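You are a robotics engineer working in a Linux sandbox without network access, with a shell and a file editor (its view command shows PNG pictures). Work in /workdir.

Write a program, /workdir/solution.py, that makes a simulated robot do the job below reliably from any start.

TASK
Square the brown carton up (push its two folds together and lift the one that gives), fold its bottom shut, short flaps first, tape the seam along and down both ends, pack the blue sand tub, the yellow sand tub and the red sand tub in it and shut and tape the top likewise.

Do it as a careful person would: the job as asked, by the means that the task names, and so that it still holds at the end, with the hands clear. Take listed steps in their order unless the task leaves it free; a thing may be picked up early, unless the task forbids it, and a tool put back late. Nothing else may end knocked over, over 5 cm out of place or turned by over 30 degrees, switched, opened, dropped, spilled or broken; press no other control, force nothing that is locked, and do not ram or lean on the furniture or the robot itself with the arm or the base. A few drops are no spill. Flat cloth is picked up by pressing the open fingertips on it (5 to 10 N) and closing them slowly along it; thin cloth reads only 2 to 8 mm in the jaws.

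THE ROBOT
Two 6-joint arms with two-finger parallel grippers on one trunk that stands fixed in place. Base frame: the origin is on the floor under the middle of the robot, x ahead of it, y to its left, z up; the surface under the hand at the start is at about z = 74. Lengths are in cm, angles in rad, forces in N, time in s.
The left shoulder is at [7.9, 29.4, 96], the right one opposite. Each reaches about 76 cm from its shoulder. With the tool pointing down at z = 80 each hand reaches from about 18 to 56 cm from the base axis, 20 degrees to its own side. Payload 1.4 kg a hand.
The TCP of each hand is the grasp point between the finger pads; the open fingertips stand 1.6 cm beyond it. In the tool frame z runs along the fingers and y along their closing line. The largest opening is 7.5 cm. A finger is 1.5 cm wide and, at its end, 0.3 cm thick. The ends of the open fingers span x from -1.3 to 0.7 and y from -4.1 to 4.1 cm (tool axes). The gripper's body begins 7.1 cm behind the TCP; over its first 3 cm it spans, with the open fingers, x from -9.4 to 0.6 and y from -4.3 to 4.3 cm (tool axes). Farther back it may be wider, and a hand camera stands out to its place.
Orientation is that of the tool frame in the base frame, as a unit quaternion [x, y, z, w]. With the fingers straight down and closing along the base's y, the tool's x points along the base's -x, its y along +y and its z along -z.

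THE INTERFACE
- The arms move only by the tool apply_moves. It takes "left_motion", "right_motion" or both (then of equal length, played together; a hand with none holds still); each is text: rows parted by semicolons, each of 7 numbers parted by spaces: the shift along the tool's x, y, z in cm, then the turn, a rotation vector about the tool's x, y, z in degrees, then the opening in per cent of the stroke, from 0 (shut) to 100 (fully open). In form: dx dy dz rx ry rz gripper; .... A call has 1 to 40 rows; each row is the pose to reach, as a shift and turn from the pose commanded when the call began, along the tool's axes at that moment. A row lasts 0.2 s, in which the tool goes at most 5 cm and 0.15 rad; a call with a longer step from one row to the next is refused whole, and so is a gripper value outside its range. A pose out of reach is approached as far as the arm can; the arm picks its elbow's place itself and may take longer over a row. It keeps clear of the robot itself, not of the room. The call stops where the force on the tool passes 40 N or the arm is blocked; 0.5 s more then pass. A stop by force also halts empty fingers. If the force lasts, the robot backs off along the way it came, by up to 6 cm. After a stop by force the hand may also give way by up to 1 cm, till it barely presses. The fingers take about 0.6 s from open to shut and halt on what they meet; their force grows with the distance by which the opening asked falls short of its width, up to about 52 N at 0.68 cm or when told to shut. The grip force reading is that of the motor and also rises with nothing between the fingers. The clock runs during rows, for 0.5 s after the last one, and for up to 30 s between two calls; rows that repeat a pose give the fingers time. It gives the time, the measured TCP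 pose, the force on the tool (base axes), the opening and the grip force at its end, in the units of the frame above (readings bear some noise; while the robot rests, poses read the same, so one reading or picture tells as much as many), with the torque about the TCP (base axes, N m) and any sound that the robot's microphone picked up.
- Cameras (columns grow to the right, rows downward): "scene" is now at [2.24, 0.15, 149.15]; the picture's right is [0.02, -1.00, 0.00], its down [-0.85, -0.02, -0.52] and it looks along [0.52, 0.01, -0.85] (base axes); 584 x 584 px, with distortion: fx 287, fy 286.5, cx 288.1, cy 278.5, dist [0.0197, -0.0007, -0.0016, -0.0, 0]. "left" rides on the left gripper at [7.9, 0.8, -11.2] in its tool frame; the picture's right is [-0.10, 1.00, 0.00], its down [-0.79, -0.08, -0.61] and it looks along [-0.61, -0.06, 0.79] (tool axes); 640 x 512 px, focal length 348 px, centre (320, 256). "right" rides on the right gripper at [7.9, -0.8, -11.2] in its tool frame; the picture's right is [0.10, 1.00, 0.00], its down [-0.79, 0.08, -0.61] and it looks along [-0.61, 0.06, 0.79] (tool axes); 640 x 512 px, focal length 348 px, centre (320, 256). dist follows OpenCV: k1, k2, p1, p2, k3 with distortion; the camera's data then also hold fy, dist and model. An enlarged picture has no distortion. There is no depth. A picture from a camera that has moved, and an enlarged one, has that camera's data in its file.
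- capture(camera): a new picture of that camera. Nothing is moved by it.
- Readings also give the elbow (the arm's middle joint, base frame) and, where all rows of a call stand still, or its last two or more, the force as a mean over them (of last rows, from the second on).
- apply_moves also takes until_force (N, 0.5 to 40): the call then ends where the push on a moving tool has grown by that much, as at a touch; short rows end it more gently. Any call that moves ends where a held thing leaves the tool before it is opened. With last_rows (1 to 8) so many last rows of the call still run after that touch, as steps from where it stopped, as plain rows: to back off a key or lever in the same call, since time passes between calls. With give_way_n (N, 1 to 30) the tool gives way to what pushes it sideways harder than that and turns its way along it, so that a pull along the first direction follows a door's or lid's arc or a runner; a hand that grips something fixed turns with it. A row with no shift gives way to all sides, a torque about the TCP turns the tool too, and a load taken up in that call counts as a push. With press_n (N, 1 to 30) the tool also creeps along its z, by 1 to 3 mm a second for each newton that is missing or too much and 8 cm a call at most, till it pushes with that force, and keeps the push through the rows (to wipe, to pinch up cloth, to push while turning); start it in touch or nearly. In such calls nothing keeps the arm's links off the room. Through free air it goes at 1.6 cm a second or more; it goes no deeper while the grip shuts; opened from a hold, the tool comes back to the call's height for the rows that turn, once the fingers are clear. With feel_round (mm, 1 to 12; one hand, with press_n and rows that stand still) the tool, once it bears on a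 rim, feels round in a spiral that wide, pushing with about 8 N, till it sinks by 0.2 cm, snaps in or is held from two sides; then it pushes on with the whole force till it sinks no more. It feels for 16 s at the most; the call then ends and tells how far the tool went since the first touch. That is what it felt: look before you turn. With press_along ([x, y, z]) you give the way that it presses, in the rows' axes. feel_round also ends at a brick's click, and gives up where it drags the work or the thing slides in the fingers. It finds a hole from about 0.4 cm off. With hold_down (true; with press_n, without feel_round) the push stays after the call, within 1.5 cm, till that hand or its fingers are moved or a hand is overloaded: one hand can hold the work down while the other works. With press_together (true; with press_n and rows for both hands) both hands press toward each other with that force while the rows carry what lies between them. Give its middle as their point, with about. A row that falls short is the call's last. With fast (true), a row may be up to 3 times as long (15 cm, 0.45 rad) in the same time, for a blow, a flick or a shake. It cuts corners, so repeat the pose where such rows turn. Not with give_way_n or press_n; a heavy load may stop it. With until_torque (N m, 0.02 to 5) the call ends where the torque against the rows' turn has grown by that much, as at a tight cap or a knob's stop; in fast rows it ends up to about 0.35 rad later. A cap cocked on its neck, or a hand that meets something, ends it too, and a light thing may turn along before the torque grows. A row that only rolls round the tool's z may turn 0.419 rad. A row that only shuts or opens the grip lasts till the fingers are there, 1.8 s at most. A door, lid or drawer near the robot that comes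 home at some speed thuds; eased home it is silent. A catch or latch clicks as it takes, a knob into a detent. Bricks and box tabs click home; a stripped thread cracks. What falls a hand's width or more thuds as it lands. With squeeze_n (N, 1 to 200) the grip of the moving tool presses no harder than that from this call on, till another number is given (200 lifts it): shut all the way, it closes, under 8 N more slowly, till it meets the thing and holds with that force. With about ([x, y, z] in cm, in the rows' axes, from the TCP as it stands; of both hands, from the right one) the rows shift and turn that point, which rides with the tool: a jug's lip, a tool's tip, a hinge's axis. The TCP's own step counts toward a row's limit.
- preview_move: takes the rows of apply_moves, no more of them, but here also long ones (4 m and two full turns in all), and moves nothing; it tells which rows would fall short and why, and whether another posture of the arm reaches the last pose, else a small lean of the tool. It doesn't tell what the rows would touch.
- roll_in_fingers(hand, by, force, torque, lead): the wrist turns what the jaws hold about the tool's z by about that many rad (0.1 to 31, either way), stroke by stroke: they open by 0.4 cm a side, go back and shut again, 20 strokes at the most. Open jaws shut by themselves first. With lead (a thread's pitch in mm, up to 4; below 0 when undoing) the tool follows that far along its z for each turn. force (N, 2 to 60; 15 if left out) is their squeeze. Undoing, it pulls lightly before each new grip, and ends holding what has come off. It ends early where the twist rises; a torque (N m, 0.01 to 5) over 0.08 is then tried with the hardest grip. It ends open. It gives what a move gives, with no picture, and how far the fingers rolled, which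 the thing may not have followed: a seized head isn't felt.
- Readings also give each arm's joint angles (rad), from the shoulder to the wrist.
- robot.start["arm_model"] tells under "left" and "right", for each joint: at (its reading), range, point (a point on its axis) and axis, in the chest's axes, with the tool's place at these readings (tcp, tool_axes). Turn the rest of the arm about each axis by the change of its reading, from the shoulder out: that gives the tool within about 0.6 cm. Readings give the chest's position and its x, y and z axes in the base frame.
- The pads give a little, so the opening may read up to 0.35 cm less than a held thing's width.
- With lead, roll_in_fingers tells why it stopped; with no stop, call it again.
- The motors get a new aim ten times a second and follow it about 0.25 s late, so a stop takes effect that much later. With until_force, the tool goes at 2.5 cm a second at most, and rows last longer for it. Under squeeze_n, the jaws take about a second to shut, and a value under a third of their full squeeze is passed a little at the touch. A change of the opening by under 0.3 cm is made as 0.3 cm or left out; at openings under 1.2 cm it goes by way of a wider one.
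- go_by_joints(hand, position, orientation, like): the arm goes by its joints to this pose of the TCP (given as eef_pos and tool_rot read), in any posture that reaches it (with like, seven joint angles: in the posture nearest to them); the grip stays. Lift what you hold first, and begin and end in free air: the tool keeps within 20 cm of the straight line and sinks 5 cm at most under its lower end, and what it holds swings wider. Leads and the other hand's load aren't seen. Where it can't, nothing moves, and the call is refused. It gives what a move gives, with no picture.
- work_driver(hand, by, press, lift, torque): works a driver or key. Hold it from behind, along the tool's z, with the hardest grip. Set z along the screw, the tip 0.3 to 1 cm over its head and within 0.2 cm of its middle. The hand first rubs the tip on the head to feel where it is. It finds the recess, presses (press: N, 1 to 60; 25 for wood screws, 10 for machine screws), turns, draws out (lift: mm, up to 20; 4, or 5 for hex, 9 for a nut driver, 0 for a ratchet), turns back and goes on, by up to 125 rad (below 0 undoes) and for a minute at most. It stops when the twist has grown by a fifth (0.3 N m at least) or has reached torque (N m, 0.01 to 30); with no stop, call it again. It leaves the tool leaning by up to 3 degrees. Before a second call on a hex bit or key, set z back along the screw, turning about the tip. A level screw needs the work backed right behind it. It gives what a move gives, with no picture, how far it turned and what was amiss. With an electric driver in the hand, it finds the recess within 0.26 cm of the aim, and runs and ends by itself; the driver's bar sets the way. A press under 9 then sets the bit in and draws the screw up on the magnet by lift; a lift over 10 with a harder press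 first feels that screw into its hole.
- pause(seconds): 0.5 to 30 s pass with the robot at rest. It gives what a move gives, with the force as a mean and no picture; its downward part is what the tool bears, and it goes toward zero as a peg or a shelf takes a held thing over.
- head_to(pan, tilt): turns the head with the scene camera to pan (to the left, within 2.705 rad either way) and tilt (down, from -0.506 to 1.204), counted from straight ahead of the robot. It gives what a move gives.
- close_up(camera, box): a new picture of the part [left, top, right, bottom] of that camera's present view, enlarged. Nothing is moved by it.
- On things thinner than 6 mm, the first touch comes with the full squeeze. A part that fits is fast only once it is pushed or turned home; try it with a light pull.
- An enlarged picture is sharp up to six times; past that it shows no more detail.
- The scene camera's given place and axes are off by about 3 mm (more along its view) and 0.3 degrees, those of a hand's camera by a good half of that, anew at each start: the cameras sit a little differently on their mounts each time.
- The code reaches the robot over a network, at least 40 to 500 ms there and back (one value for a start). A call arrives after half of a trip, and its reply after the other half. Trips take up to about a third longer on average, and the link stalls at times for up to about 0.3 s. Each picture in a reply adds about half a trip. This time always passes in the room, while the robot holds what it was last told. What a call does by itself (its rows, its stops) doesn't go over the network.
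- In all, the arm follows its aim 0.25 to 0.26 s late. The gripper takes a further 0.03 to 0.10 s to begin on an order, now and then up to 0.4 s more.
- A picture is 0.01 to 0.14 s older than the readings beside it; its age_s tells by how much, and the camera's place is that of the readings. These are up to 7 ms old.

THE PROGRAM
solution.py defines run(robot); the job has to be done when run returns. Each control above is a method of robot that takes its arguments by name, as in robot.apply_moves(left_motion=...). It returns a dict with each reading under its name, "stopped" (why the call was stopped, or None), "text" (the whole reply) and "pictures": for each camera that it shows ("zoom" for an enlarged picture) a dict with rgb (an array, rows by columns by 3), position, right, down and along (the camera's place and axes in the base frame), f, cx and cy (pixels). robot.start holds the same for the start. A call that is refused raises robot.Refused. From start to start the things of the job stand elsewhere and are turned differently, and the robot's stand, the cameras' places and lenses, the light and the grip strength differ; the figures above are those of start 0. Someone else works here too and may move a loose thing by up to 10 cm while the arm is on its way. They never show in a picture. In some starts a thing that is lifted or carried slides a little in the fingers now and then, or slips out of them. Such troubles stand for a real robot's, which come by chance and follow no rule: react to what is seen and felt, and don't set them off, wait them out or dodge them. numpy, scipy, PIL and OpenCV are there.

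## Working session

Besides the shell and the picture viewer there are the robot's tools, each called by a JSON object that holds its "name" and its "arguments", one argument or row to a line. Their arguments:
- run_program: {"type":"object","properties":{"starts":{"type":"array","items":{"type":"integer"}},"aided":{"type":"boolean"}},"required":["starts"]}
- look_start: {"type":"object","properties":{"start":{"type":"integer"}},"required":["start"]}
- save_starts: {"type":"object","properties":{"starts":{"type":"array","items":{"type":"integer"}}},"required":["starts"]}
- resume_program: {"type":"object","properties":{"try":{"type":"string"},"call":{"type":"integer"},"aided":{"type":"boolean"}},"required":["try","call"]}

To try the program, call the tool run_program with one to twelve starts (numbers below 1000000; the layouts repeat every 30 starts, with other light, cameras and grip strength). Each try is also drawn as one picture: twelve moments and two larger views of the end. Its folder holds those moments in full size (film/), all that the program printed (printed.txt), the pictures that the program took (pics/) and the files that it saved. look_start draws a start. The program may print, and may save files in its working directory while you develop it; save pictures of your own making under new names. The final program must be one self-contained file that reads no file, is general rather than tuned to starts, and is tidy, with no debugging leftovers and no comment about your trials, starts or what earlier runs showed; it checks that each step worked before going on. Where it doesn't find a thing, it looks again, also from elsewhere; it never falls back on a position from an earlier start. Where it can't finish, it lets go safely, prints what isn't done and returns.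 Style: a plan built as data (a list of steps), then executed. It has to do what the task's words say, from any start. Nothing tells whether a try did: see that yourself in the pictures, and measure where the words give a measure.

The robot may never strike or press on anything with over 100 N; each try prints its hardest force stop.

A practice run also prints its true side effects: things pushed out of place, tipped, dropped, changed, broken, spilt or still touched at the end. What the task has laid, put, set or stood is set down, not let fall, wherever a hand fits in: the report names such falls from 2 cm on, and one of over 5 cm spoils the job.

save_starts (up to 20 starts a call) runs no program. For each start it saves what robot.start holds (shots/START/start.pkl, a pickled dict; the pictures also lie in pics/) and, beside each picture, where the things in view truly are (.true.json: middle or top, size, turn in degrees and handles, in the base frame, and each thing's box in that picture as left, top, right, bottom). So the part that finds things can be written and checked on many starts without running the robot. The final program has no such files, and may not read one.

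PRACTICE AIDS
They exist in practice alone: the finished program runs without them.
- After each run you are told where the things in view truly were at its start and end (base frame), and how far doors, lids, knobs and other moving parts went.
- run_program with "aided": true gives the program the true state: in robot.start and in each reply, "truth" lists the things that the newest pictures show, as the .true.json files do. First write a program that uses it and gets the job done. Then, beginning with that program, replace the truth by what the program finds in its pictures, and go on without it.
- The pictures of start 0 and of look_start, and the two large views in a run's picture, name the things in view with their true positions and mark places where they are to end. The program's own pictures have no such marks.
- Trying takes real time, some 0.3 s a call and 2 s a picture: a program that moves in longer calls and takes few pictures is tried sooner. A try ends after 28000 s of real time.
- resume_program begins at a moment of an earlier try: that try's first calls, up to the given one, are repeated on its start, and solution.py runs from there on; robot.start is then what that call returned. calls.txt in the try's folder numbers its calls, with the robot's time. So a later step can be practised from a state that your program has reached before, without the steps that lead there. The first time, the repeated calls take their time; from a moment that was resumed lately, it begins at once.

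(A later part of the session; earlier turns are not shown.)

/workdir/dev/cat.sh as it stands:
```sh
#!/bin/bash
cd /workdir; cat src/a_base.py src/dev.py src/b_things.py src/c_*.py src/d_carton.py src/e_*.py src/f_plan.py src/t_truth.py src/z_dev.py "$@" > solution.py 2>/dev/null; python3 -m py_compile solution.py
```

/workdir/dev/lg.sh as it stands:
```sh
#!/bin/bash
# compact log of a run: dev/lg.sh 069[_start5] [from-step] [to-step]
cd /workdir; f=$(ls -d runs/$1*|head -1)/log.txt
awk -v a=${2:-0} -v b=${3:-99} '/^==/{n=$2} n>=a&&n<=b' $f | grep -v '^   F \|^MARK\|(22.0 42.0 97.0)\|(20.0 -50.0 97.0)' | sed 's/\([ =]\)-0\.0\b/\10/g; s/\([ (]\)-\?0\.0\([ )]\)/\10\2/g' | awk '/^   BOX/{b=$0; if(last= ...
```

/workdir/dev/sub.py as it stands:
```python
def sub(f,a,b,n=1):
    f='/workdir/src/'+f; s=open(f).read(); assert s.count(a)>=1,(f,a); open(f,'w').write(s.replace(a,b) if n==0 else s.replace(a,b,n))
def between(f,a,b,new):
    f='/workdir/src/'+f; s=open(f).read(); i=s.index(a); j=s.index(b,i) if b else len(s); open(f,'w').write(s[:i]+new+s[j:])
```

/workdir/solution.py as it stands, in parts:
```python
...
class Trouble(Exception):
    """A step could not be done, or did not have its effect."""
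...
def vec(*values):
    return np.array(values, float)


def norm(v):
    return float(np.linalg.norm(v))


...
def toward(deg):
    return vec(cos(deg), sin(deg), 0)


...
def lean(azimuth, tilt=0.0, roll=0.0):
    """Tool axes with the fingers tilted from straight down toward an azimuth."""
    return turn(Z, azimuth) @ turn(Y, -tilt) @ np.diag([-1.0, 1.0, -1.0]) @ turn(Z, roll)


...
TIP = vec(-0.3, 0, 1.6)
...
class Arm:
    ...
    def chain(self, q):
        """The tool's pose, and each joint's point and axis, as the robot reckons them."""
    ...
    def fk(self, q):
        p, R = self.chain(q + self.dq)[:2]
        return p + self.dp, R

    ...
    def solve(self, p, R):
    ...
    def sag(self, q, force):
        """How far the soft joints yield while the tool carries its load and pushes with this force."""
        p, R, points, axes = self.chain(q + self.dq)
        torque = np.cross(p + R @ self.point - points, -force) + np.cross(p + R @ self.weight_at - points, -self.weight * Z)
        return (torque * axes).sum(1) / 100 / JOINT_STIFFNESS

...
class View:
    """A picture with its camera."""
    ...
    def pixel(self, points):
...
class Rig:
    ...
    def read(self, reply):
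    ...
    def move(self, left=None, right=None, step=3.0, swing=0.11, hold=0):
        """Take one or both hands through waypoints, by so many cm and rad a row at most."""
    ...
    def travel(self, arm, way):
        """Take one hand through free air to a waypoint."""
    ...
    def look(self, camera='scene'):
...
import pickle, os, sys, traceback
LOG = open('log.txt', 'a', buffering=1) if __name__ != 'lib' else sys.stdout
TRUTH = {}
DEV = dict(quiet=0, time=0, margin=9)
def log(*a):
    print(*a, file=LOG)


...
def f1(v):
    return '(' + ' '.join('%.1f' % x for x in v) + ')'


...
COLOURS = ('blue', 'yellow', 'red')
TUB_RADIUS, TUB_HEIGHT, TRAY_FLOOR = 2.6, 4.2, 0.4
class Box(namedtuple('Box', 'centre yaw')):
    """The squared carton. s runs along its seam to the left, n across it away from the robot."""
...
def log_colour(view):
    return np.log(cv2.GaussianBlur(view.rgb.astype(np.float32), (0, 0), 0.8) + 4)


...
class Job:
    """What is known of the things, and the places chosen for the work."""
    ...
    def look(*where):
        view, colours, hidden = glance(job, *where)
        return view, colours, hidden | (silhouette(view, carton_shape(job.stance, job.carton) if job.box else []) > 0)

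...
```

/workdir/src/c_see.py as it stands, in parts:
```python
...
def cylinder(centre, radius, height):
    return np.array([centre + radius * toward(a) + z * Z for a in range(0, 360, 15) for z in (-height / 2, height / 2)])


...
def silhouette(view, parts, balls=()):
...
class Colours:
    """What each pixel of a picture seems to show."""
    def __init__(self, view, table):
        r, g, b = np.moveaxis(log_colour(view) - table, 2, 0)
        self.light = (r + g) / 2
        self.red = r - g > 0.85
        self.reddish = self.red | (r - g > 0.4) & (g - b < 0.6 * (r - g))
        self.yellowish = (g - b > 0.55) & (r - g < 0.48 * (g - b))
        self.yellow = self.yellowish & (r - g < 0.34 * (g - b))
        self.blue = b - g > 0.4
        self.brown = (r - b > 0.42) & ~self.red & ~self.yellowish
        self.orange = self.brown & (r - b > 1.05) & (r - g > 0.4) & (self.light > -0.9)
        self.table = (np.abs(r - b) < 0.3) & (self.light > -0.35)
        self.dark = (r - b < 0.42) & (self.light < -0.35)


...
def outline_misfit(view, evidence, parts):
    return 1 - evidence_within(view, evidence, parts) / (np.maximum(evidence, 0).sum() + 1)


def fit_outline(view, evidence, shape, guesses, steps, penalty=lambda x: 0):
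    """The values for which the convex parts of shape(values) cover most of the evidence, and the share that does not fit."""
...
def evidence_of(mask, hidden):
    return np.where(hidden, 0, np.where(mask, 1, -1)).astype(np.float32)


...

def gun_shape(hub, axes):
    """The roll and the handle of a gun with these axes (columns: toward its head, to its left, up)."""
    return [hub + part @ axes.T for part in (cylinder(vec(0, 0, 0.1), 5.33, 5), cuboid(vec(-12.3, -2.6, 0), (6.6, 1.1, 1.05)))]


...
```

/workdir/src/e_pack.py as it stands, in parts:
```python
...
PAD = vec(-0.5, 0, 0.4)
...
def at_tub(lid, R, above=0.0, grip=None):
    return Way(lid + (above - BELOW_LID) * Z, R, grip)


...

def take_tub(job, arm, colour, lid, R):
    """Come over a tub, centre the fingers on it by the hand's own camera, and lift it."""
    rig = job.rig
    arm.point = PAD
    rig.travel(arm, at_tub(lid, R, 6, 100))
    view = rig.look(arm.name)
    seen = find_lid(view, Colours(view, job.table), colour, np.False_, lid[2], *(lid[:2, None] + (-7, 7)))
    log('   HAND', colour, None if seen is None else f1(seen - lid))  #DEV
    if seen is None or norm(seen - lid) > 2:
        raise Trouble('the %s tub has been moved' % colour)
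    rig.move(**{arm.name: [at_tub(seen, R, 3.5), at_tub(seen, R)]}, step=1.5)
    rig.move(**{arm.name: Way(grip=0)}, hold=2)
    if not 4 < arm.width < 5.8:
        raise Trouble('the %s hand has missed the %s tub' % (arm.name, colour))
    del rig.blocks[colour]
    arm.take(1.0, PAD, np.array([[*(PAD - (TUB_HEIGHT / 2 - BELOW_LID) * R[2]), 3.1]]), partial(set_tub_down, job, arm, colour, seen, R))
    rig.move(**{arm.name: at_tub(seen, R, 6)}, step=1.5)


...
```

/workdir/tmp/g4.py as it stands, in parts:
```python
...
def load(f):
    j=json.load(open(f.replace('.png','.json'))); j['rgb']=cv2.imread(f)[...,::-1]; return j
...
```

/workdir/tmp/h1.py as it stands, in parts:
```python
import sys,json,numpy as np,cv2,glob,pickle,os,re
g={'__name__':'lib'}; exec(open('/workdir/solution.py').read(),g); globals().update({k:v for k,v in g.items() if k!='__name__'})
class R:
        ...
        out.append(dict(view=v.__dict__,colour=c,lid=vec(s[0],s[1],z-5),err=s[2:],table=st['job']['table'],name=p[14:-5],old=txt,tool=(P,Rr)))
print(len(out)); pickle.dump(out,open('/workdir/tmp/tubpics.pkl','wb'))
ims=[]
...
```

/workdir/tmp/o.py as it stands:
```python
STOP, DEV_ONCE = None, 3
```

View /workdir/tmp/m.png

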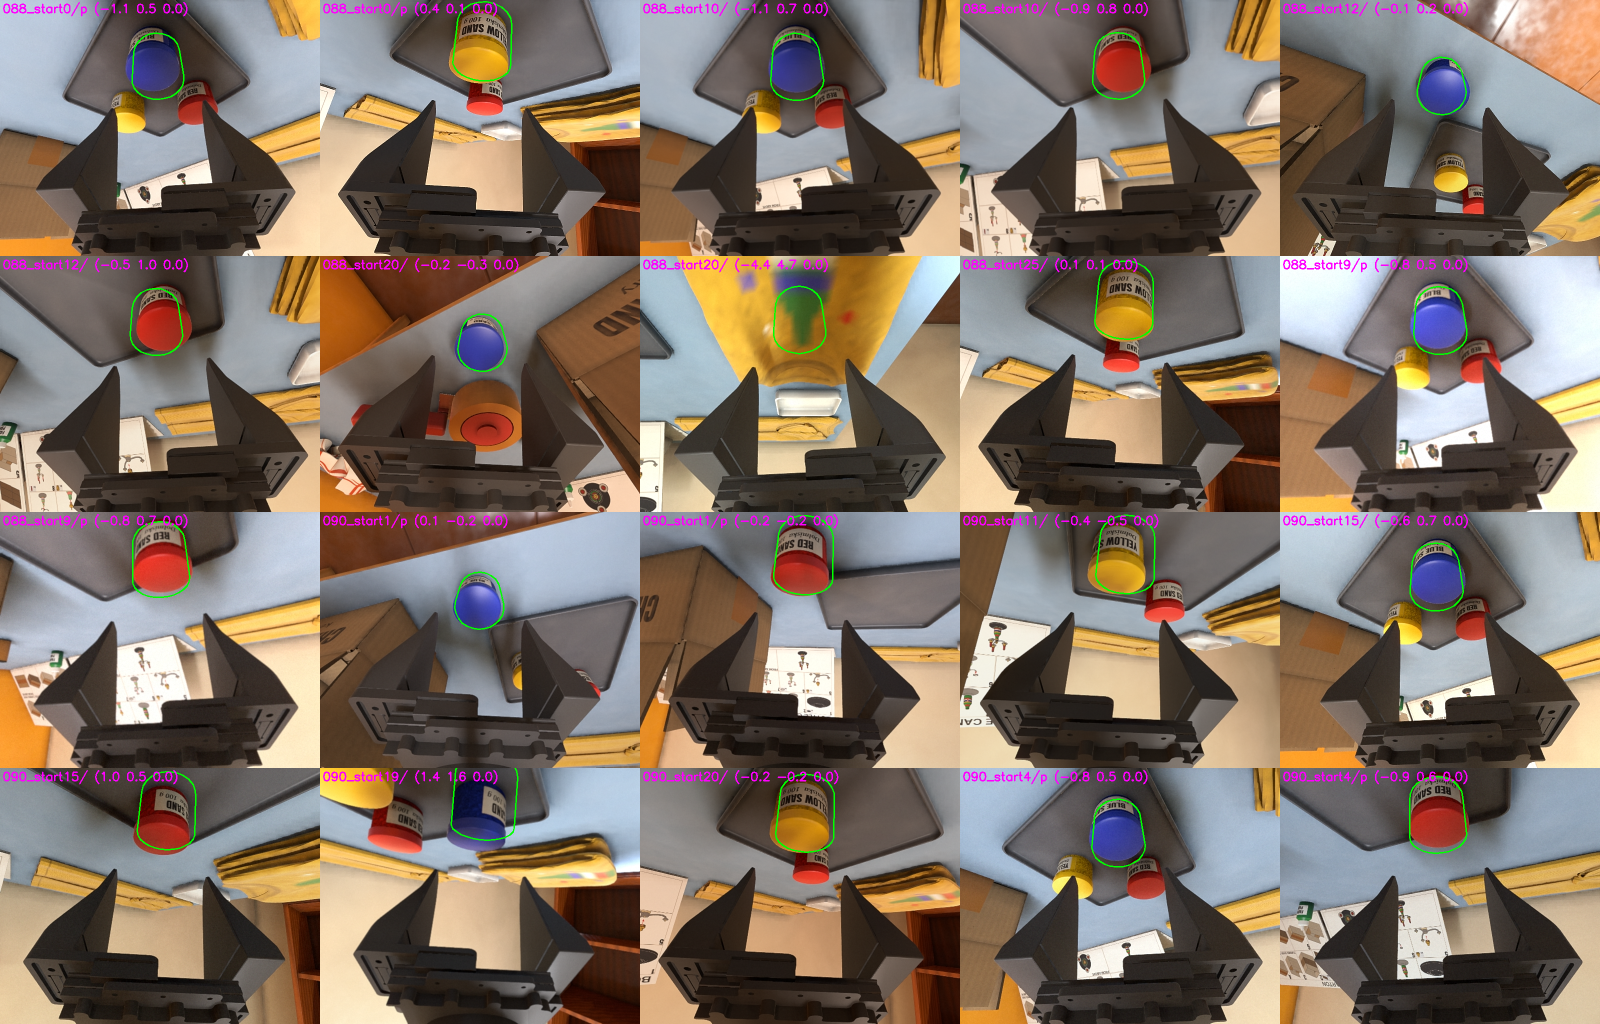

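```bash
cd /workdir && cat > tmp/e.py <<'E'
from sub import *
sub('c_see.py','''def gun_shape(hub, axes):''','''def tub_shape(lid):
    """A tub's lid and its body."""
    return [cylinder(lid - 0.6 * Z, TUB_RADIUS + 0.05, 1.2), cylinder(lid - TUB_HEIGHT / 2 * Z, TUB_RADIUS - 0.15, TUB_HEIGHT)]


def gun_shape(hub, axes):''')
between('e_pack.py','def take_tub(','    rig.move(**{arm.name: [at_tub(seen, R, 3.5)','''def find_tub(view, mask, lid):
    """Where a tub lies in a hand's picture. Its lid is all of one colour, but a label covers some of its body."""
    evidence = evidence_of(mask, silhouette(view, [cylinder(lid - 2 * Z, TUB_RADIUS + 1.5, TUB_HEIGHT + 2)]) == 0)
    coloured = np.maximum(evidence, 0)

    def penalty(shift):
        return outline_misfit(view, coloured, tub_shape(lid + shift)) + shift ** 2 @ (0.02, 0.02, 0.06)

    shift = fit_outline(view, evidence, lambda shift: tub_shape(lid + shift)[:1], [np.zeros(3)], (0.5, 0.5, 0.3), penalty)[0]
    cover = cv2.mean(coloured, silhouette(view, tub_shape(lid + shift)[:1]))[0]
    log('   HAND tub', f1(shift), 'cover %.2f' % cover)  #DEV
    if cover < 0.7 or norm(shift) > 1.8:
        raise Trouble('the tub has been moved')
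    return lid + shift


def take_tub(job, arm, colour, lid, R):
    """Come over a tub, centre the fingers on it by the hand's own camera, and lift it."""
    rig = job.rig
    arm.point = PAD
    rig.travel(arm, at_tub(lid, R, 6, 100))
    view = rig.look(arm.name)
    seen = find_tub(view, getattr(Colours(view, job.table), colour), lid)
''')
E
PYTHONPATH=dev ./py tmp/e.py; dev/cat.sh tmp/o.py
cat > tmp/h2.py <<'E'
import sys,json,numpy as np,cv2,glob,pickle,os,re,time
g={'__name__':'lib'}; exec(open('/workdir/solution.py').read(),g); globals().update({k:v for k,v in g.items() if k!='__name__'})
out=pickle.load(open('/workdir/tmp/tubpics.pkl','rb'))
msgs=[]; g['log']=lambda *a: msgs.append(' '.join(a))
ims=[];rows=[]
for o in out:
    v=View.__new__(View); v.__dict__=o['view']; im=v.rgb.copy()
    t=time.process_time()
    try: s=find_tub(v,getattr(Colours(v,o['table']),o['colour']),o['lid'])
    except Trouble: s=o['lid']; print('TROUBLE',o['name'],o['colour'],msgs[-1])
    rows.append((float(msgs[-1].split()[-1]),norm(s-o['lid']),o['name'],o['colour'],msgs[-1],f1(s-o['lid']+[*o['err'],0])))
    for P in tub_shape(s): cv2.polylines(im,[cv2.convexHull(np.round(v.pixel(P)).astype(np.int32))],True,(0,255,0),1)
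    cv2.putText(im,o['name'][:12]+msgs[-1][11:],(5,300),0,0.6,(255,0,255),2)
    ims.append(im[:320,100:540])
print(time.process_time()-t)
idx=sorted(range(len(rows)),key=lambda i:rows[i][0])[:6]+sorted(range(len(rows)),key=lambda i:-rows[i][1])[:6]
for i in idx: print(*rows[i][2:])
ims=[ims[i] for i in idx]
cv2.imwrite('/workdir/tmp/m.png',np.vstack([np.hstack(ims[i:i+4]) for i in range(0,len(ims),4)])[...,::-1])
E
./py tmp/h2.py
```

```text
TROUBLE 088_start20/pics/477_left yellow    HAND tub (-2.4 0.4 0.5) cover 0.96
0.28809866900000003
090_start15/pics/454_right yellow    HAND tub (1.1 -0.2 -0.5) cover 0.74 (1.9 0.0 -0.5)
090_start19/pics/424_right blue    HAND tub (1.0 0.6 0.3) cover 0.75 (1.1 1.0 0.3)
090_start19/pics/454_right blue    HAND tub (1.1 0.6 0.2) cover 0.75 (1.2 1.0 0.2)
088_start9/pics/455_right yellow    HAND tub (0.9 -0.4 -0.4) cover 0.77 (1.3 -0.9 -0.4)
090_start19/pics/439_right blue    HAND tub (1.0 0.5 0.2) cover 0.77 (1.1 0.9 0.2)
090_start20/pics/508_right yellow    HAND tub (0.9 0.2 -0.6) cover 0.77 (1.6 0.2 -0.6)
090_start11/pics/482_right yellow    HAND tub (1.2 -0.2 -0.7) cover 0.78 (1.0 -0.0 -0.7)
088_start20/pics/489_left yellow    HAND tub (-1.1 -0.4 0.4) cover 0.91 (6.5 49.6 0.4)
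090_start19/pics/454_right blue    HAND tub (1.1 0.6 0.2) cover 0.75 (1.2 1.0 0.2)
088_start10/pics/542_right yellow    HAND tub (0.8 0.9 0.0) cover 0.96 (0.9 0.8 0.0)
090_start19/pics/424_right blue    HAND tub (1.0 0.6 0.3) cover 0.75 (1.1 1.0 0.3)
090_start15/pics/454_right yellow    HAND tub (1.1 -0.2 -0.5) cover 0.74 (1.9 0.0 -0.5)
```

View /workdir/tmp/m.png

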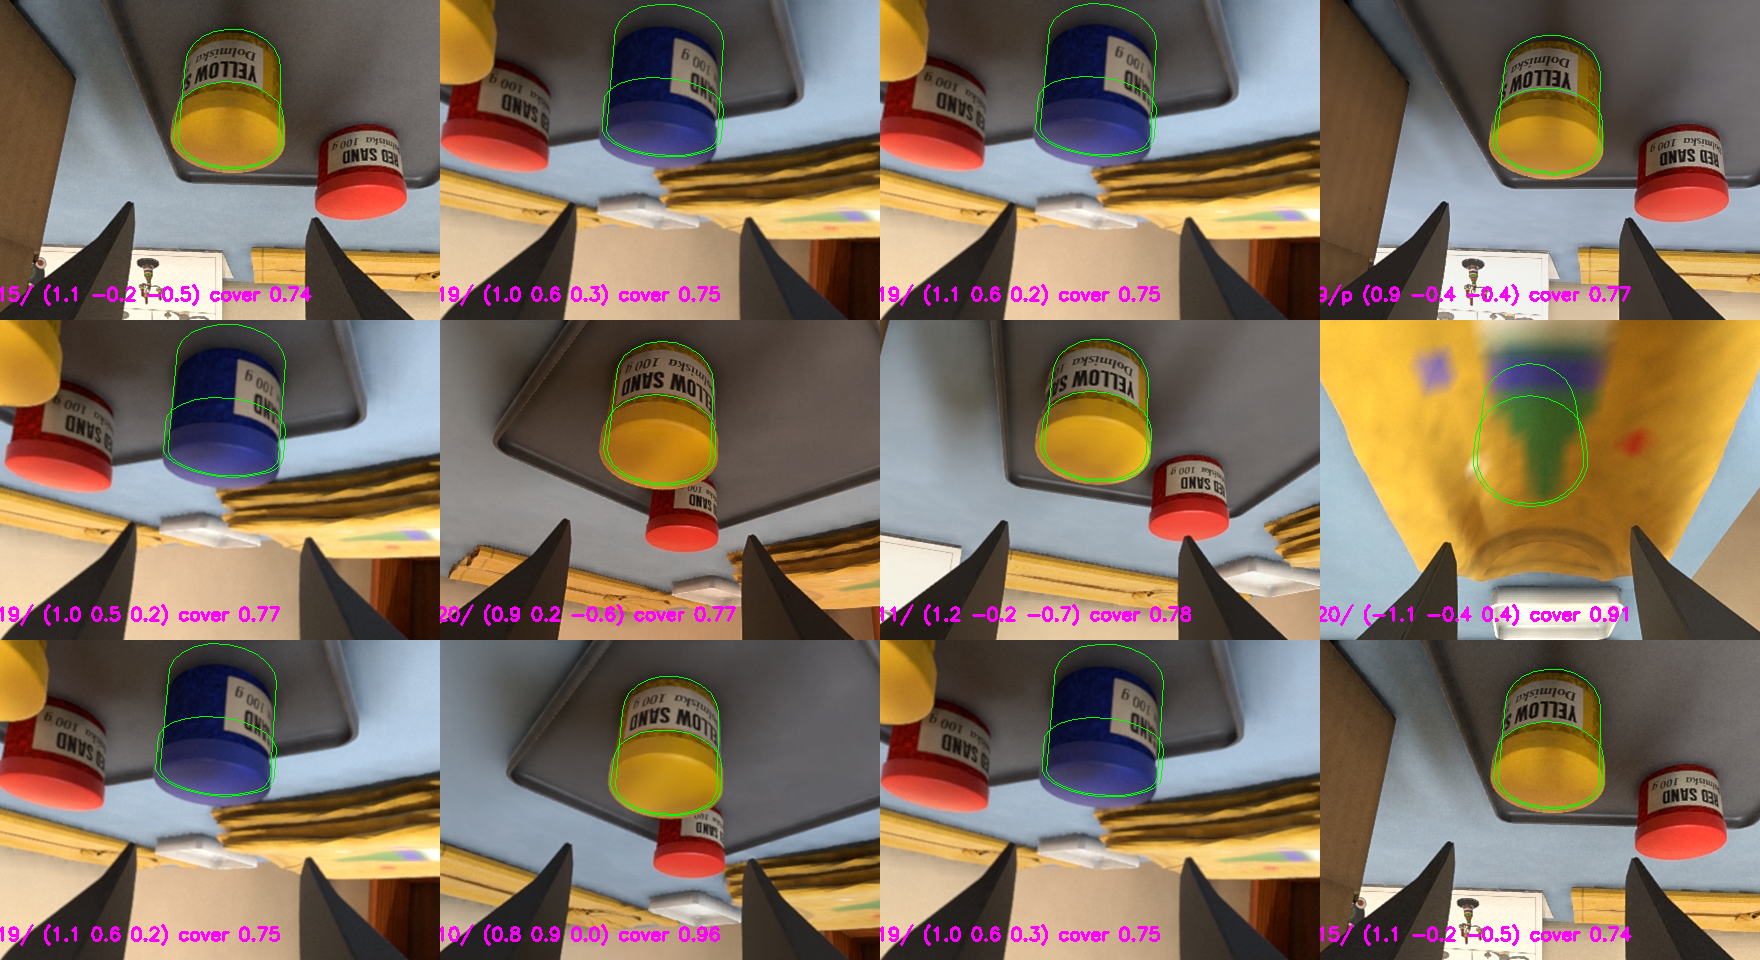

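```bash
cd /workdir && cat > tmp/h3.py <<'E'
import sys,json,numpy as np,cv2,glob,pickle,os,re,time
g={'__name__':'lib'}; exec(open('/workdir/solution.py').read(),g); globals().update({k:v for k,v in g.items() if k!='__name__'})
out=pickle.load(open('/workdir/tmp/tubpics.pkl','rb'))
for c in COLOURS:
  A=[];B=[]
  for o in out:
    if o['colour']!=c or '088_start20' in o['name'] and c=='yellow': continue
    v=View.__new__(View); v.__dict__=o['view']
    r,gg,b=np.moveaxis(log_colour(v)-o['table'],2,0)
    m=silhouette(v,[cylinder(o['lid']-vec(*o['err'],0.3),1.8,0.1)])>0
    bg=(silhouette(v,[cylinder(o['lid']-2*Z,4.5,5)])>0)&~(silhouette(v,[cylinder(o['lid']-2*Z,3.5,5)])>0)
    A.append(np.r_[np.percentile((r-gg)[m],(5,50,95)),np.percentile((gg-b)[m],(5,50,95))])
    B.append([np.median((r-gg)[bg]),np.median((gg-b)[bg])])
  print(c,len(A)); print(np.round(np.percentile(A,(0,50,100),axis=0),2)); print(np.round(np.percentile(B,(0,50,100),axis=0),2).T)
E
./py tmp/h3.py
```

```text
blue 28
[[-0.37 -0.09 -0.   -1.06 -0.85 -0.67]
 [-0.03  0.02  0.1  -0.83 -0.72 -0.44]
 [ 0.06  0.15  0.22 -0.7  -0.63  0.22]]
[[-0.06  0.11  0.24]
 [-0.07  0.1   0.22]]
yellow 11
[[0.18 0.35 0.37 0.18 1.53 1.78]
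 [0.34 0.39 0.42 1.31 1.62 2.08]
 [0.44 0.48 0.51 1.44 1.92 2.35]]
[[0.11 0.15 0.24]
 [0.04 0.12 0.19]]
red 23
[[0.92 1.19 1.34 0.09 0.34 0.38]
 [1.07 1.31 1.47 0.3  0.38 0.45]
 [1.24 1.42 1.77 0.39 0.47 0.56]]
[[-0.04  0.13  0.24]
 [-0.04  0.1   0.18]]
```

```bash
cd /workdir && cat > tmp/e.py <<'E'
from sub import *
sub('c_see.py','cylinder(lid - 0.6 * Z, TUB_RADIUS + 0.05, 1.2)','cylinder(lid - 0.45 * Z, TUB_RADIUS, 0.9)')
sub('c_see.py','''        self.blue = b - g > 0.4
''','''        self.blue = b - g > 0.4
        self.bluish = b - g > 0.15
''')
sub('e_pack.py','''    view = rig.look(arm.name)
    seen = find_tub(view, getattr(Colours(view, job.table), colour), lid)
''','''    view = rig.look(arm.name)
    colours = Colours(view, job.table)
    seen = find_tub(view, dict(blue=colours.bluish, yellow=colours.yellowish, red=colours.reddish)[colour], lid)
''')
E
PYTHONPATH=dev ./py tmp/e.py; dev/cat.sh tmp/o.py
sed -i "s/getattr(Colours(v,o\['table'\]),o\['colour'\])/getattr(Colours(v,o['table']),dict(blue='bluish',yellow='yellowish',red='reddish')[o['colour']])/" tmp/h2.py
sed -i "s/^    for P in tub_shape/    im[~getattr(Colours(v,o['table']),dict(blue='bluish',yellow='yellowish',red='reddish')[o['colour']])]\/\/=3\n    for P in tub_shape/; s/\[:6\]/[:4]/g" tmp/h2.py
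./py tmp/h2.py
```

```text
0.3700740539999998
090_start19/pics/424_right blue    HAND tub (0.6 0.1 0.9) cover 0.94 (0.7 0.5 0.9)
090_start19/pics/439_right blue    HAND tub (0.6 0.1 0.8) cover 0.95 (0.7 0.5 0.8)
090_start19/pics/454_right blue    HAND tub (0.7 0.1 0.8) cover 0.95 (0.8 0.5 0.8)
090_start11/pics/482_right yellow    HAND tub (0.2 -0.7 0.0) cover 0.96 (-0.0 -0.5 0.0)
088_start20/pics/477_left yellow    HAND tub (-1.5 0.1 0.6) cover 1.00 (7.4 49.8 0.6)
088_start12/pics/491_left red    HAND tub (-0.8 1.0 0.4) cover 0.99 (-0.9 0.9 0.4)
088_start12/pics/476_left red    HAND tub (-0.7 1.1 0.4) cover 0.99 (-0.8 0.9 0.4)
088_start12/pics/426_left blue    HAND tub (-0.7 1.0 0.3) cover 0.99 (-0.7 0.9 0.3)
```

View /workdir/tmp/m.png

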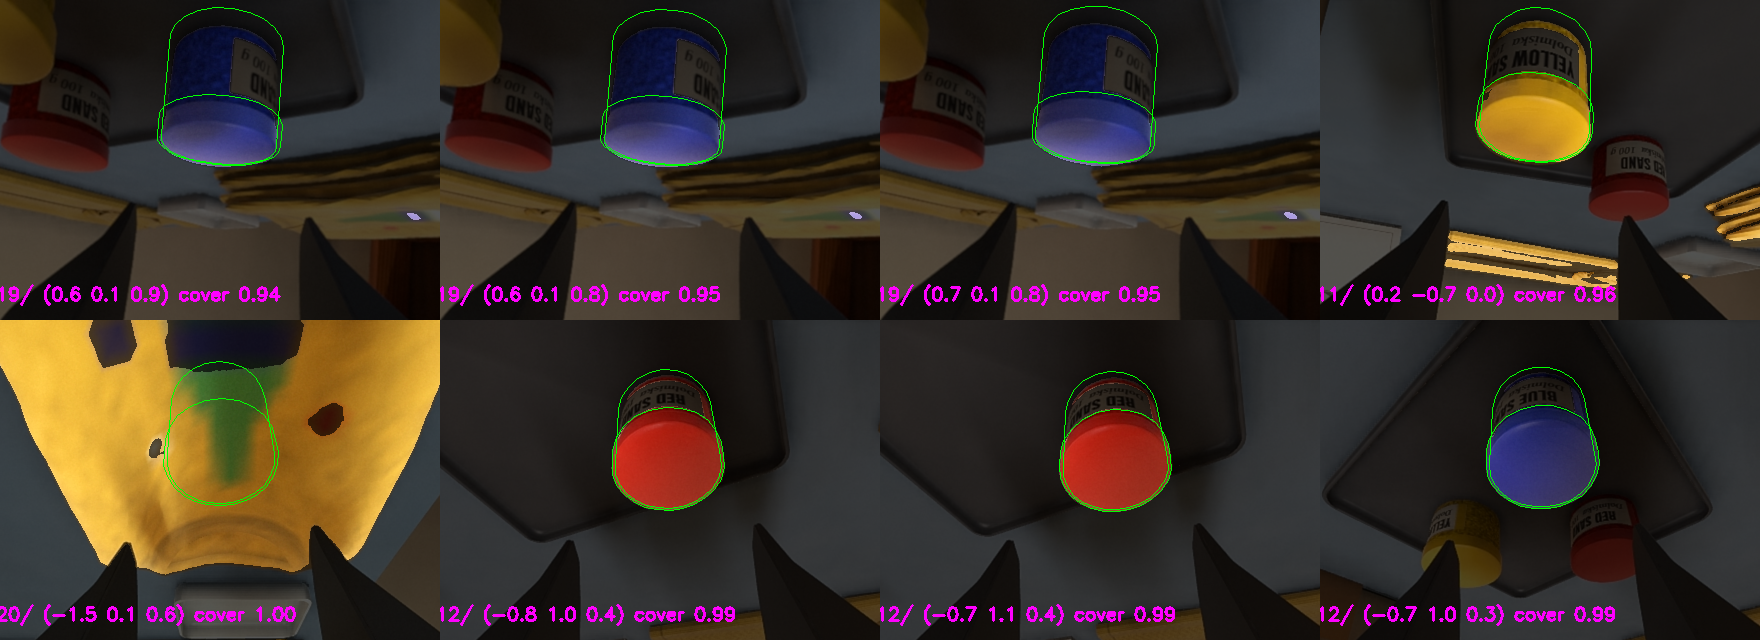

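```bash
cd /workdir && sed -i 's/if cover < 0.7 or norm(shift) > 1.8:/if cover < 0.7 or norm(shift) > 2.2:/' src/e_pack.py && dev/cat.sh tmp/o.py && cat > tmp/g5.py <<'E'
import sys,json,numpy as np,cv2,glob,pickle,os
g={'__name__':'lib'}; exec(open('/workdir/solution.py').read(),g); globals().update({k:v for k,v in g.items() if k!='__name__'})
class R:
    start=pickle.load(open('/workdir/shots/5/start.pkl','rb'))
for d in ('090_start17','090_start20'):
    job=Job(R); arm=job.rig.left
    st=pickle.loads(pickle.load(open('/workdir/runs/%s/state_11.pkl'%d,'rb'))[1])
    arm.dq,arm.dp=st['arms']['left']['dq'],st['arms']['left']['dp']
    print(d,np.round(np.degrees(arm.dq),1),f1(arm.dp),st['job']['box'])
    box=Box(*st['job']['box'][2]); s=box.s
    for al in (7.5,9.3):
     for az in (-15,0,15):
      for t in (37,41,45,49):
        p=box.rim+(al-0.6)*s+0.4*Z
        Rr=lean(box.yaw-180+az,t)
        q,m=arm.solve(p-Rr@TIP,Rr)
        mh=arm.solve(p+8*Z-Rr@TIP,Rr)[1]; mm=arm.solve(p+4.2*Z-Rr@TIP,Rr)[1]
        if m<0.1: continue
        F=9*(-Z+0.3*toward(box.yaw-180+az))
        c=arm.chain(q-arm.sag(q,F))[0]; c0=arm.chain(q)[0]
        print(al,az,t,np.round(q,2),'m %.2f %.2f %.2f'%(m,mm,mh),'off',f1(c0-arm.fk(q)[0]),'lag',f1(c-arm.fk(q)[0]),'%.1f'%norm(c-arm.fk(q)[0]))
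E
./py tmp/g5.py; W=230 dev/lg.sh 090_start17 12 12 | grep -v "^   BOX\|SEEN\|GUN" | sed -n 8,26p
```

```text
090_start17 [-0.6  1.1  0.  -7.   2.4  0.7] (-3.7 -0.3 0.9) ('NT', 'Box', [array([ 50.69288884, -22.61489191,  86.65      ]), np.float64(133.20066823419774)])
7.5 -15 45 [ 0.79  1.    0.69  0.79  1.32 -0.23] m 0.39 -0.01 -0.20 off (1.0 1.2 -1.2) lag (-1.2 3.2 -7.2) 8.0
7.5 -15 49 [ 0.78  0.9   0.92  0.59  1.3  -0.22] m 0.62 0.42 -0.01 off (1.1 1.1 -1.4) lag (-1.5 3.5 -7.7) 8.5
7.5 0 45 [ 0.84  0.96  0.77  0.73  1.54 -0.  ] m 0.47 0.15 -0.10 off (1.1 1.2 -1.3) lag (-1.0 3.6 -7.4) 8.3
7.5 0 49 [ 0.84  0.87  0.98  0.54  1.54 -0.01] m 0.68 0.50 0.20 off (1.2 1.2 -1.5) lag (-1.2 3.8 -7.9) 8.9
7.5 15 45 [0.88 1.01 0.68 0.8  1.75 0.22] m 0.38 -0.02 -0.19 off (1.2 1.3 -1.3) lag (-0.6 3.8 -7.3) 8.3
7.5 15 49 [0.89 0.91 0.91 0.6  1.77 0.21] m 0.61 0.41 -0.02 off (1.3 1.2 -1.5) lag (-0.8 4.0 -7.8) 8.8
9.3 -15 41 [ 0.79  0.98  0.69  0.88  1.34 -0.24] m 0.39 -0.04 -0.18 off (0.9 1.3 -1.1) lag (-1.0 3.0 -6.5) 7.2
9.3 -15 45 [ 0.79  0.88  0.92  0.68  1.32 -0.23] m 0.62 0.41 -0.01 off (1.0 1.2 -1.2) lag (-1.3 3.3 -6.9) 7.8
9.3 -15 49 [ 0.78  0.8   1.1   0.51  1.3  -0.22] m 0.80 0.64 0.42 off (1.1 1.1 -1.4) lag (-1.5 3.5 -7.4) 8.3
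9.3 0 41 [ 0.84  0.95  0.76  0.82  1.54 -0.  ] m 0.46 0.09 -0.17 off (1.0 1.3 -1.2) lag (-0.8 3.4 -6.6) 7.5
9.3 0 45 [ 0.84  0.85  0.98  0.63  1.54 -0.  ] m 0.68 0.49 0.14 off (1.1 1.3 -1.4) lag (-1.0 3.6 -7.1) 8.1
9.3 0 49 [ 0.84  0.78  1.15  0.46  1.54 -0.  ] m 0.85 0.70 0.50 off (1.2 1.2 -1.5) lag (-1.2 3.9 -7.7) 8.7
9.3 15 41 [0.88 0.99 0.67 0.89 1.73 0.23] m 0.37 -0.02 -0.41 off (1.1 1.4 -1.2) lag (-0.4 3.6 -6.6) 7.5
9.3 15 45 [0.89 0.88 0.91 0.69 1.75 0.22] m 0.61 0.40 -0.02 off (1.2 1.3 -1.4) lag (-0.7 3.8 -7.1) 8.1
9.3 15 49 [0.89 0.81 1.09 0.52 1.78 0.21] m 0.79 0.63 0.41 off (1.3 1.2 -1.6) lag (-0.8 4.0 -7.6) 8.6
090_start20 [-0.7 -0.1  0.7 -3.5 -1.   0.5] (-1.2 0.2 -0.0) ('NT', 'Box', [array([ 51.58939783, -20.7288409 ,  86.65      ]), np.float64(131.25464384243878)])
7.5 -15 41 [ 0.79  1.    0.64  0.87  1.37 -0.27] m 0.34 -0.02 -0.56 off (0.2 0.3 -0.3) lag (-1.7 2.0 -5.9) 6.5
7.5 -15 45 [ 0.78  0.89  0.89  0.66  1.35 -0.26] m 0.59 0.35 -0.02 off (0.2 0.3 -0.4) lag (-2.0 2.2 -6.3) 7.0
7.5 -15 49 [ 0.78  0.81  1.07  0.49  1.33 -0.24] m 0.77 0.60 0.35 off (0.3 0.2 -0.5) lag (-2.2 2.4 -6.7) 7.5
7.5 0 41 [ 0.83  0.95  0.74  0.79  1.57 -0.03] m 0.44 -0.06 -0.22 off (0.2 0.4 -0.3) lag (-1.6 2.3 -6.0) 6.6
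7.5 0 45 [ 0.83  0.85  0.96  0.6   1.57 -0.03] m 0.66 0.46 0.01 off (0.2 0.3 -0.4) lag (-1.8 2.6 -6.4) 7.1
7.5 0 49 [ 0.83  0.78  1.13  0.43  1.56 -0.03] m 0.83 0.67 0.46 off (0.3 0.2 -0.5) lag (-2.0 2.8 -6.8) 7.7
7.5 15 41 [0.88 0.98 0.68 0.84 1.77 0.2 ] m 0.38 -0.02 -0.22 off (0.2 0.4 -0.3) lag (-1.3 2.5 -5.9) 6.5
7.5 15 45 [0.88 0.87 0.91 0.64 1.78 0.19] m 0.61 0.39 -0.02 off (0.3 0.4 -0.3) lag (-1.5 2.7 -6.3) 7.0
7.5 15 49 [0.89 0.8  1.09 0.47 1.8  0.18] m 0.79 0.62 0.39 off (0.3 0.3 -0.4) lag (-1.7 3.0 -6.7) 7.5
9.3 -15 37 [ 0.79  0.99  0.63  0.96  1.39 -0.28] m 0.33 -0.16 -0.18 off (0.1 0.4 -0.3) lag (-1.5 1.7 -5.3) 5.8
9.3 -15 41 [ 0.79  0.87  0.88  0.75  1.37 -0.27] m 0.58 0.33 -0.10 off (0.2 0.3 -0.3) lag (-1.7 2.0 -5.7) 6.3
9.3 -15 45 [ 0.78  0.79  1.07  0.58  1.35 -0.26] m 0.77 0.58 0.32 off (0.2 0.3 -0.4) lag (-2.0 2.3 -6.1) 6.8
9.3 -15 49 [ 0.77  0.73  1.21  0.43  1.33 -0.25] m 0.91 0.77 0.58 off (0.3 0.2 -0.5) lag (-2.2 2.5 -6.5) 7.2
9.3 0 37 [ 0.83  0.94  0.72  0.89  1.57 -0.03] m 0.42 -0.02 -0.17 off (0.2 0.4 -0.2) lag (-1.3 2.0 -5.4) 5.9
9.3 0 41 [ 0.83  0.83  0.95  0.69  1.57 -0.03] m 0.65 0.43 -0.12 off (0.2 0.4 -0.3) lag (-1.6 2.3 -5.7) 6.4
9.3 0 45 [ 0.83  0.76  1.13  0.53  1.57 -0.03] m 0.83 0.66 0.43 off (0.3 0.3 -0.4) lag (-1.8 2.6 -6.1) 6.9
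9.3 0 49 [ 0.83  0.7   1.27  0.37  1.56 -0.03] m 0.97 0.83 0.66 off (0.3 0.2 -0.5) lag (-2.0 2.8 -6.6) 7.4
9.3 15 37 [0.87 0.97 0.66 0.93 1.75 0.21] m 0.36 -0.07 -0.52 off (0.2 0.5 -0.2) lag (-1.0 2.2 -5.3) 5.8
9.3 15 41 [0.88 0.86 0.91 0.73 1.77 0.2 ] m 0.61 0.37 -0.08 off (0.2 0.4 -0.3) lag (-1.3 2.5 -5.6) 6.3
9.3 15 45 [0.88 0.78 1.09 0.56 1.79 0.19] m 0.79 0.61 0.36 off (0.3 0.4 -0.3) lag (-1.5 2.8 -6.0) 6.8
9.3 15 49 [0.89 0.72 1.23 0.41 1.8  0.18] m 0.93 0.79 0.61 off (0.3 0.3 -0.4) lag (-1.7 3.0 -6.4) 7.3
   TILT 49
   CONFIRM (0 0.0 0.1 -0.1) misfit 0.08 gain 0.00
t674 l (45.5 -17.3 95.9) e(0.1 0 0.8) w7.5 
t678 l (45.9 -17.7 92.1) e(1.5 -2.3 3.9) F(2.9 -3.0 -12.0)lag 12.7*0.70 w3.0 stopped in row 11 (left hand): the arm was blocked (hand on something outside); the commanded pose is now the measured one
t680 l (45.9 -17.7 92.1) e(1.2 -1.2 3.3) F(2.9 -3.0 -12.0)lag 10.3*0.55 w3.0 r (49.8 -56.5 80.6) e(-1.0 -0.4 -2.2) w2.2 stopped in row 3 (left hand): the arm was blocked (hand on something outside); the commanded pose is now the m
t682 l (45.9 -17.7 92.1) e(-0.1 0.2 0.9) F(2.9 -3.0 -12.0)lag 6.2*0.40 w3.0 r (49.8 -56.5 80.6) e(-0.3 0.1 -0.9) w2.2 
   ANG Bbf=87 Btf=1 Bw=92 fbf=87 ftf=0 lbf=90 ltf=0 lw=88 rbf=91 rtf=0 rw=88 [45.1, -27.8, 86.6] -47.0 90
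   ANG Bbf=88 Btf=1 Bw=92 fbf=87 ftf=0 lbf=90 ltf=0 lw=88 rbf=91 rtf=0 rw=88 [45.1, -27.8, 86.6] -47.0 90
t691 r (62.3 -34.9 90.0) e(-0.7 -0.1 -1.1) w2.2 
   RENEW right (-0.6 -0.1 -0.9) 
   ROLLER (-61.9 0 0.1) misfit 0.25
TROUBLE the tape gun has slipped in the fingers [('tape', 2086), ('see_roller', 2014)]
   BENT 0
   ANG Bbf=89 Btf=1 Bw=92 fbf=88 ftf=0 lbf=90 ltf=0 lw=88 rbf=91 rtf=0 rw=88 [45.1, -27.8, 86.6] -47.0 90
t699 l (44.8 -16.3 97.0) e(-0.3 0.7 -1.4) w3.0 
t700 l (44.0 -15.4 99.2) e(-0.6 1.1 -2.8) w3.0 
t701 l (43.2 -14.6 101.4) e(-0.6 0.9 -2.8) w3.0 
   RENEW left (0 0.1 0.1) 
t718 r (49.6 -56.3 81.6) e(2.0 0 3.0) w2.2 
```

```bash
cd /workdir && grep "ROLLER" runs/088_start*/log.txt runs/090_start*/log.txt | sed 's/runs.//; s/.log.txt: *ROLLER//; s/misfit//' | paste - - - - ; W=200 dev/lg.sh 090_start20 12 12 | grep -v "^   BOX\|SEEN\|GUN\|ANG" | sed -n 6,24p
```

```text
088_start0 (-3.9 -0.4 0.2)  0.11	088_start0 (1.8 -0.4 0.7)  0.04	088_start10 (-0.2 -0.2 0.3)  0.12	088_start10 (-0.9 -0.2 0.4)  0.14
088_start10 (0.1 -0.3 0.6)  0.05	088_start12 (-1.2 -1.2 0.3)  0.16	088_start12 (0.4 -0.6 0.9)  0.09	088_start12 (0.8 -1.0 0.9)  0.09
088_start17 (-1.7 -0.3 0.2)  0.10	088_start17 (-1.6 -0.3 0.0)  0.12	088_start20 (-1.3 -0.3 -0.1)  0.10	088_start25 (-0.2 -0.5 0.1)  0.12
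088_start25 (1.5 -0.9 0.6)  0.07	088_start9 (0.6 -0.3 0.6)  0.10	088_start9 (1.0 -0.2 0.7)  0.04	090_start1 (-0.8 -0.3 -0.2)  0.12
090_start1 (1.5 -0.4 0.5)  0.07	090_start11 (1.2 -0.6 0.4)  0.11	090_start15 (0.9 -0.3 0.7)  0.11	090_start15 (-3.2 -0.4 0.9)  0.05
090_start17 (-61.9 -0.0 0.1)  0.25	090_start19 (-0.7 -0.5 0.0)  0.12	090_start20 (-1.0 -0.2 -0.2)  0.10	090_start20 (-1.5 -0.3 -0.2)  0.12
090_start20 (0.8 -0.6 0.5)  0.07	090_start4 (-1.3 -0.6 0.0)  0.12	090_start4 (1.1 -0.6 0.5)  0.07	090_start7 (-1.1 -0.1 0.4)  0.12
090_start7 (1.1 -0.2 0.6)  0.05			
t566 r (50.2 -54.6 80.6) e(0 0.3 -0.3) w2.2 
t572 l (46.7 -15.0 99.7) e(-0.1 0.2 0.4) w7.5 
   TILT 45
   CONFIRM (-0.1 0 0.0 -1.4) misfit 0.07 gain 0.00
t574 l (46.7 -15.0 95.9) e(-0.1 0 0.3) w7.5 
t577 l (47.1 -15.5 92.1) e(0.7 -0.9 0.3) F(2.8 -3.2 -12.0)lag 9.7*1.00 w3.0 
t585 r (62.7 -33.6 90.0) e(-0.1 -0.1 0) w2.2 
   ROLLER (-1.0 -0.2 -0.2) misfit 0.10
t588 (-3.0 -5.0) -> s -3.12 z -5.13 n 0.03  
t590 (-1.8 -5.0 0 2.5) -> s -1.46 z -5.04 n -0.07  
t591 (-1.5 -5.0 0 4.0) -> s -1.08 z -4.83 n -0.17  rip
t592 (-1.1 -3.4 0 4.0) -> s -0.98 z -3.90 n -0.31  
t593 (-1.0 -2.0 0 4.0) -> s -0.84 z -2.13 n -0.37  
t594 (-0.8 -1.1 0 4.0) -> s -0.67 z -1.08 n -0.28  
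t596 (2.3 1.2) -> s 2.09 z 1.32 n 0.09  
t598 (2.3 0.5 0 0.5 6.0) -> s 2.12 z 0.97 n 0.32  snap, rip
t600 (7.8 1.0 0 0.5 6.0) -> s 7.39 z 0.99 n 0.04  rip
TROUBLE the tape has torn [('tape', 2089), ('start_strip', 2037), ('confirm_tape', 1970)]
   BENT 0
```

```bash
cd /workdir && for d in runs/090_start*; do awk -v d=${d#runs/} '/ROLLER/{n=0;on=1;printf "\n%s ",d;next} on&&/->/{n++; if(n>=2&&n<=9){match($0,/s [-0-9.]+ z [-0-9.]+/); x=substr($0,RSTART,RLENGTH); gsub(/[sz] /,"",x); r=($0~/rip/?"R":"") ($0~/snap/?"S":"") ($0~/\*/?"*":""); printf "| %s %s %s",$1,x,r} if(n>9)on=0}' $d/log.txt; done | cut -c1-230
```

```text
090_start1 | t577 -1.74 -4.76 R| t578 -1.47 -4.83 | t578 -1.44 -3.68 R| t579 -1.44 -1.99 R| t580 -1.43 -0.77 | t583 1.36 1.31 | t584 1.92 0.61 R| t586 6.46 0.60 R
090_start1 | t1163 -1.73 -4.86 | t1164 -1.55 -4.92 R| t1165 -1.56 -3.61 | t1166 -1.51 -2.22 R| t1167 -1.54 -1.17 | t1169 1.26 1.20 | t1171 1.52 0.50 R| t1173 6.30 0.53 R
090_start11 | t624 -1.55 -4.94 | t624 -1.34 -4.87 R| t626 -1.31 -3.77 | t626 -1.31 -2.13 R| t627 -1.27 -1.32 | t630 1.54 1.12 | t631 1.98 0.57 R| t633 6.63 0.56 R
090_start15 | t573 -1.61 -4.84 | t574 -1.42 -4.84 R| t575 -1.41 -3.78 | t576 -1.38 -2.22 | t576 -1.36 -1.14 R| t579 1.32 1.29 | t580 2.15 0.29 R| t582 6.85 0.25 R
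090_start15 | t1129 -1.65 -4.76 R| t1130 -1.46 -4.75 R| t1131 -1.45 -3.52 | t1132 -1.46 -2.22 R| t1132 -1.44 -1.27 | t1135 1.37 1.39 | t1136 2.44 0.08 R| t1138 6.80 0.07 R
090_start17 
090_start19 | t593 -1.62 -4.97 | t594 -1.38 -4.97 R| t595 -1.40 -3.64 R| t596 -1.36 -1.86 R| t597 -1.37 -0.95 | t599 1.36 1.22 | t601 1.70 0.77 R| t602 6.79 0.74 R
090_start20 | t590 -1.46 -5.04 | t591 -1.08 -4.83 R| t592 -0.98 -3.90 | t593 -0.84 -2.13 | t594 -0.67 -1.08 | t596 2.09 1.32 | t598 2.12 0.97 RS| t600 7.39 0.99 R
090_start20 | t684 -1.55 -5.16 | t685 -1.33 -5.14 R| t686 -1.28 -3.85 R| t687 -1.30 -1.85 | t688 -1.25 -1.03 R| t691 1.70 1.29 R| t692 1.76 0.98 | t694 6.87 0.93 R
090_start20 | t1289 -1.58 -5.05 | t1290 -1.39 -4.95 R| t1291 -1.38 -3.84 R| t1292 -1.38 -2.43 | t1293 -1.34 -1.41 R| t1296 1.56 1.20 | t1297 1.89 0.58 R| t1299 6.84 0.55 R
090_start4 | t633 -1.72 -4.87 | t634 -1.46 -4.76 R| t635 -1.41 -3.90 R| t636 -1.38 -2.30 R| t637 -1.44 -1.02 | t640 1.22 1.36 | t641 1.83 0.66 R| t643 6.51 0.61 R
090_start4 | t1305 -1.66 -4.88 R| t1306 -1.51 -4.93 | t1307 -1.47 -3.69 R| t1308 -1.44 -2.23 R| t1309 -1.45 -1.41 | t1312 1.36 1.27 | t1313 2.14 0.18 R| t1315 6.73 0.20 R
090_start7 | t611 -1.45 -5.06 | t612 -1.28 -5.06 R| t613 -1.29 -3.75 R| t614 -1.30 -2.11 R| t615 -1.26 -1.14 | t618 1.61 1.23 | t619 1.88 0.59 R| t621 6.85 0.63 R
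090_start7 | t1236 -1.57 -4.91 | t1236 -1.33 -4.94 R| t1237 -1.34 -3.72 R| t1238 -1.34 -2.48 R| t1239 -1.33 -1.49 | t1242 1.46 1.18 | t1243 2.03 0.37 R| t1245 6.66 0.47 R
```

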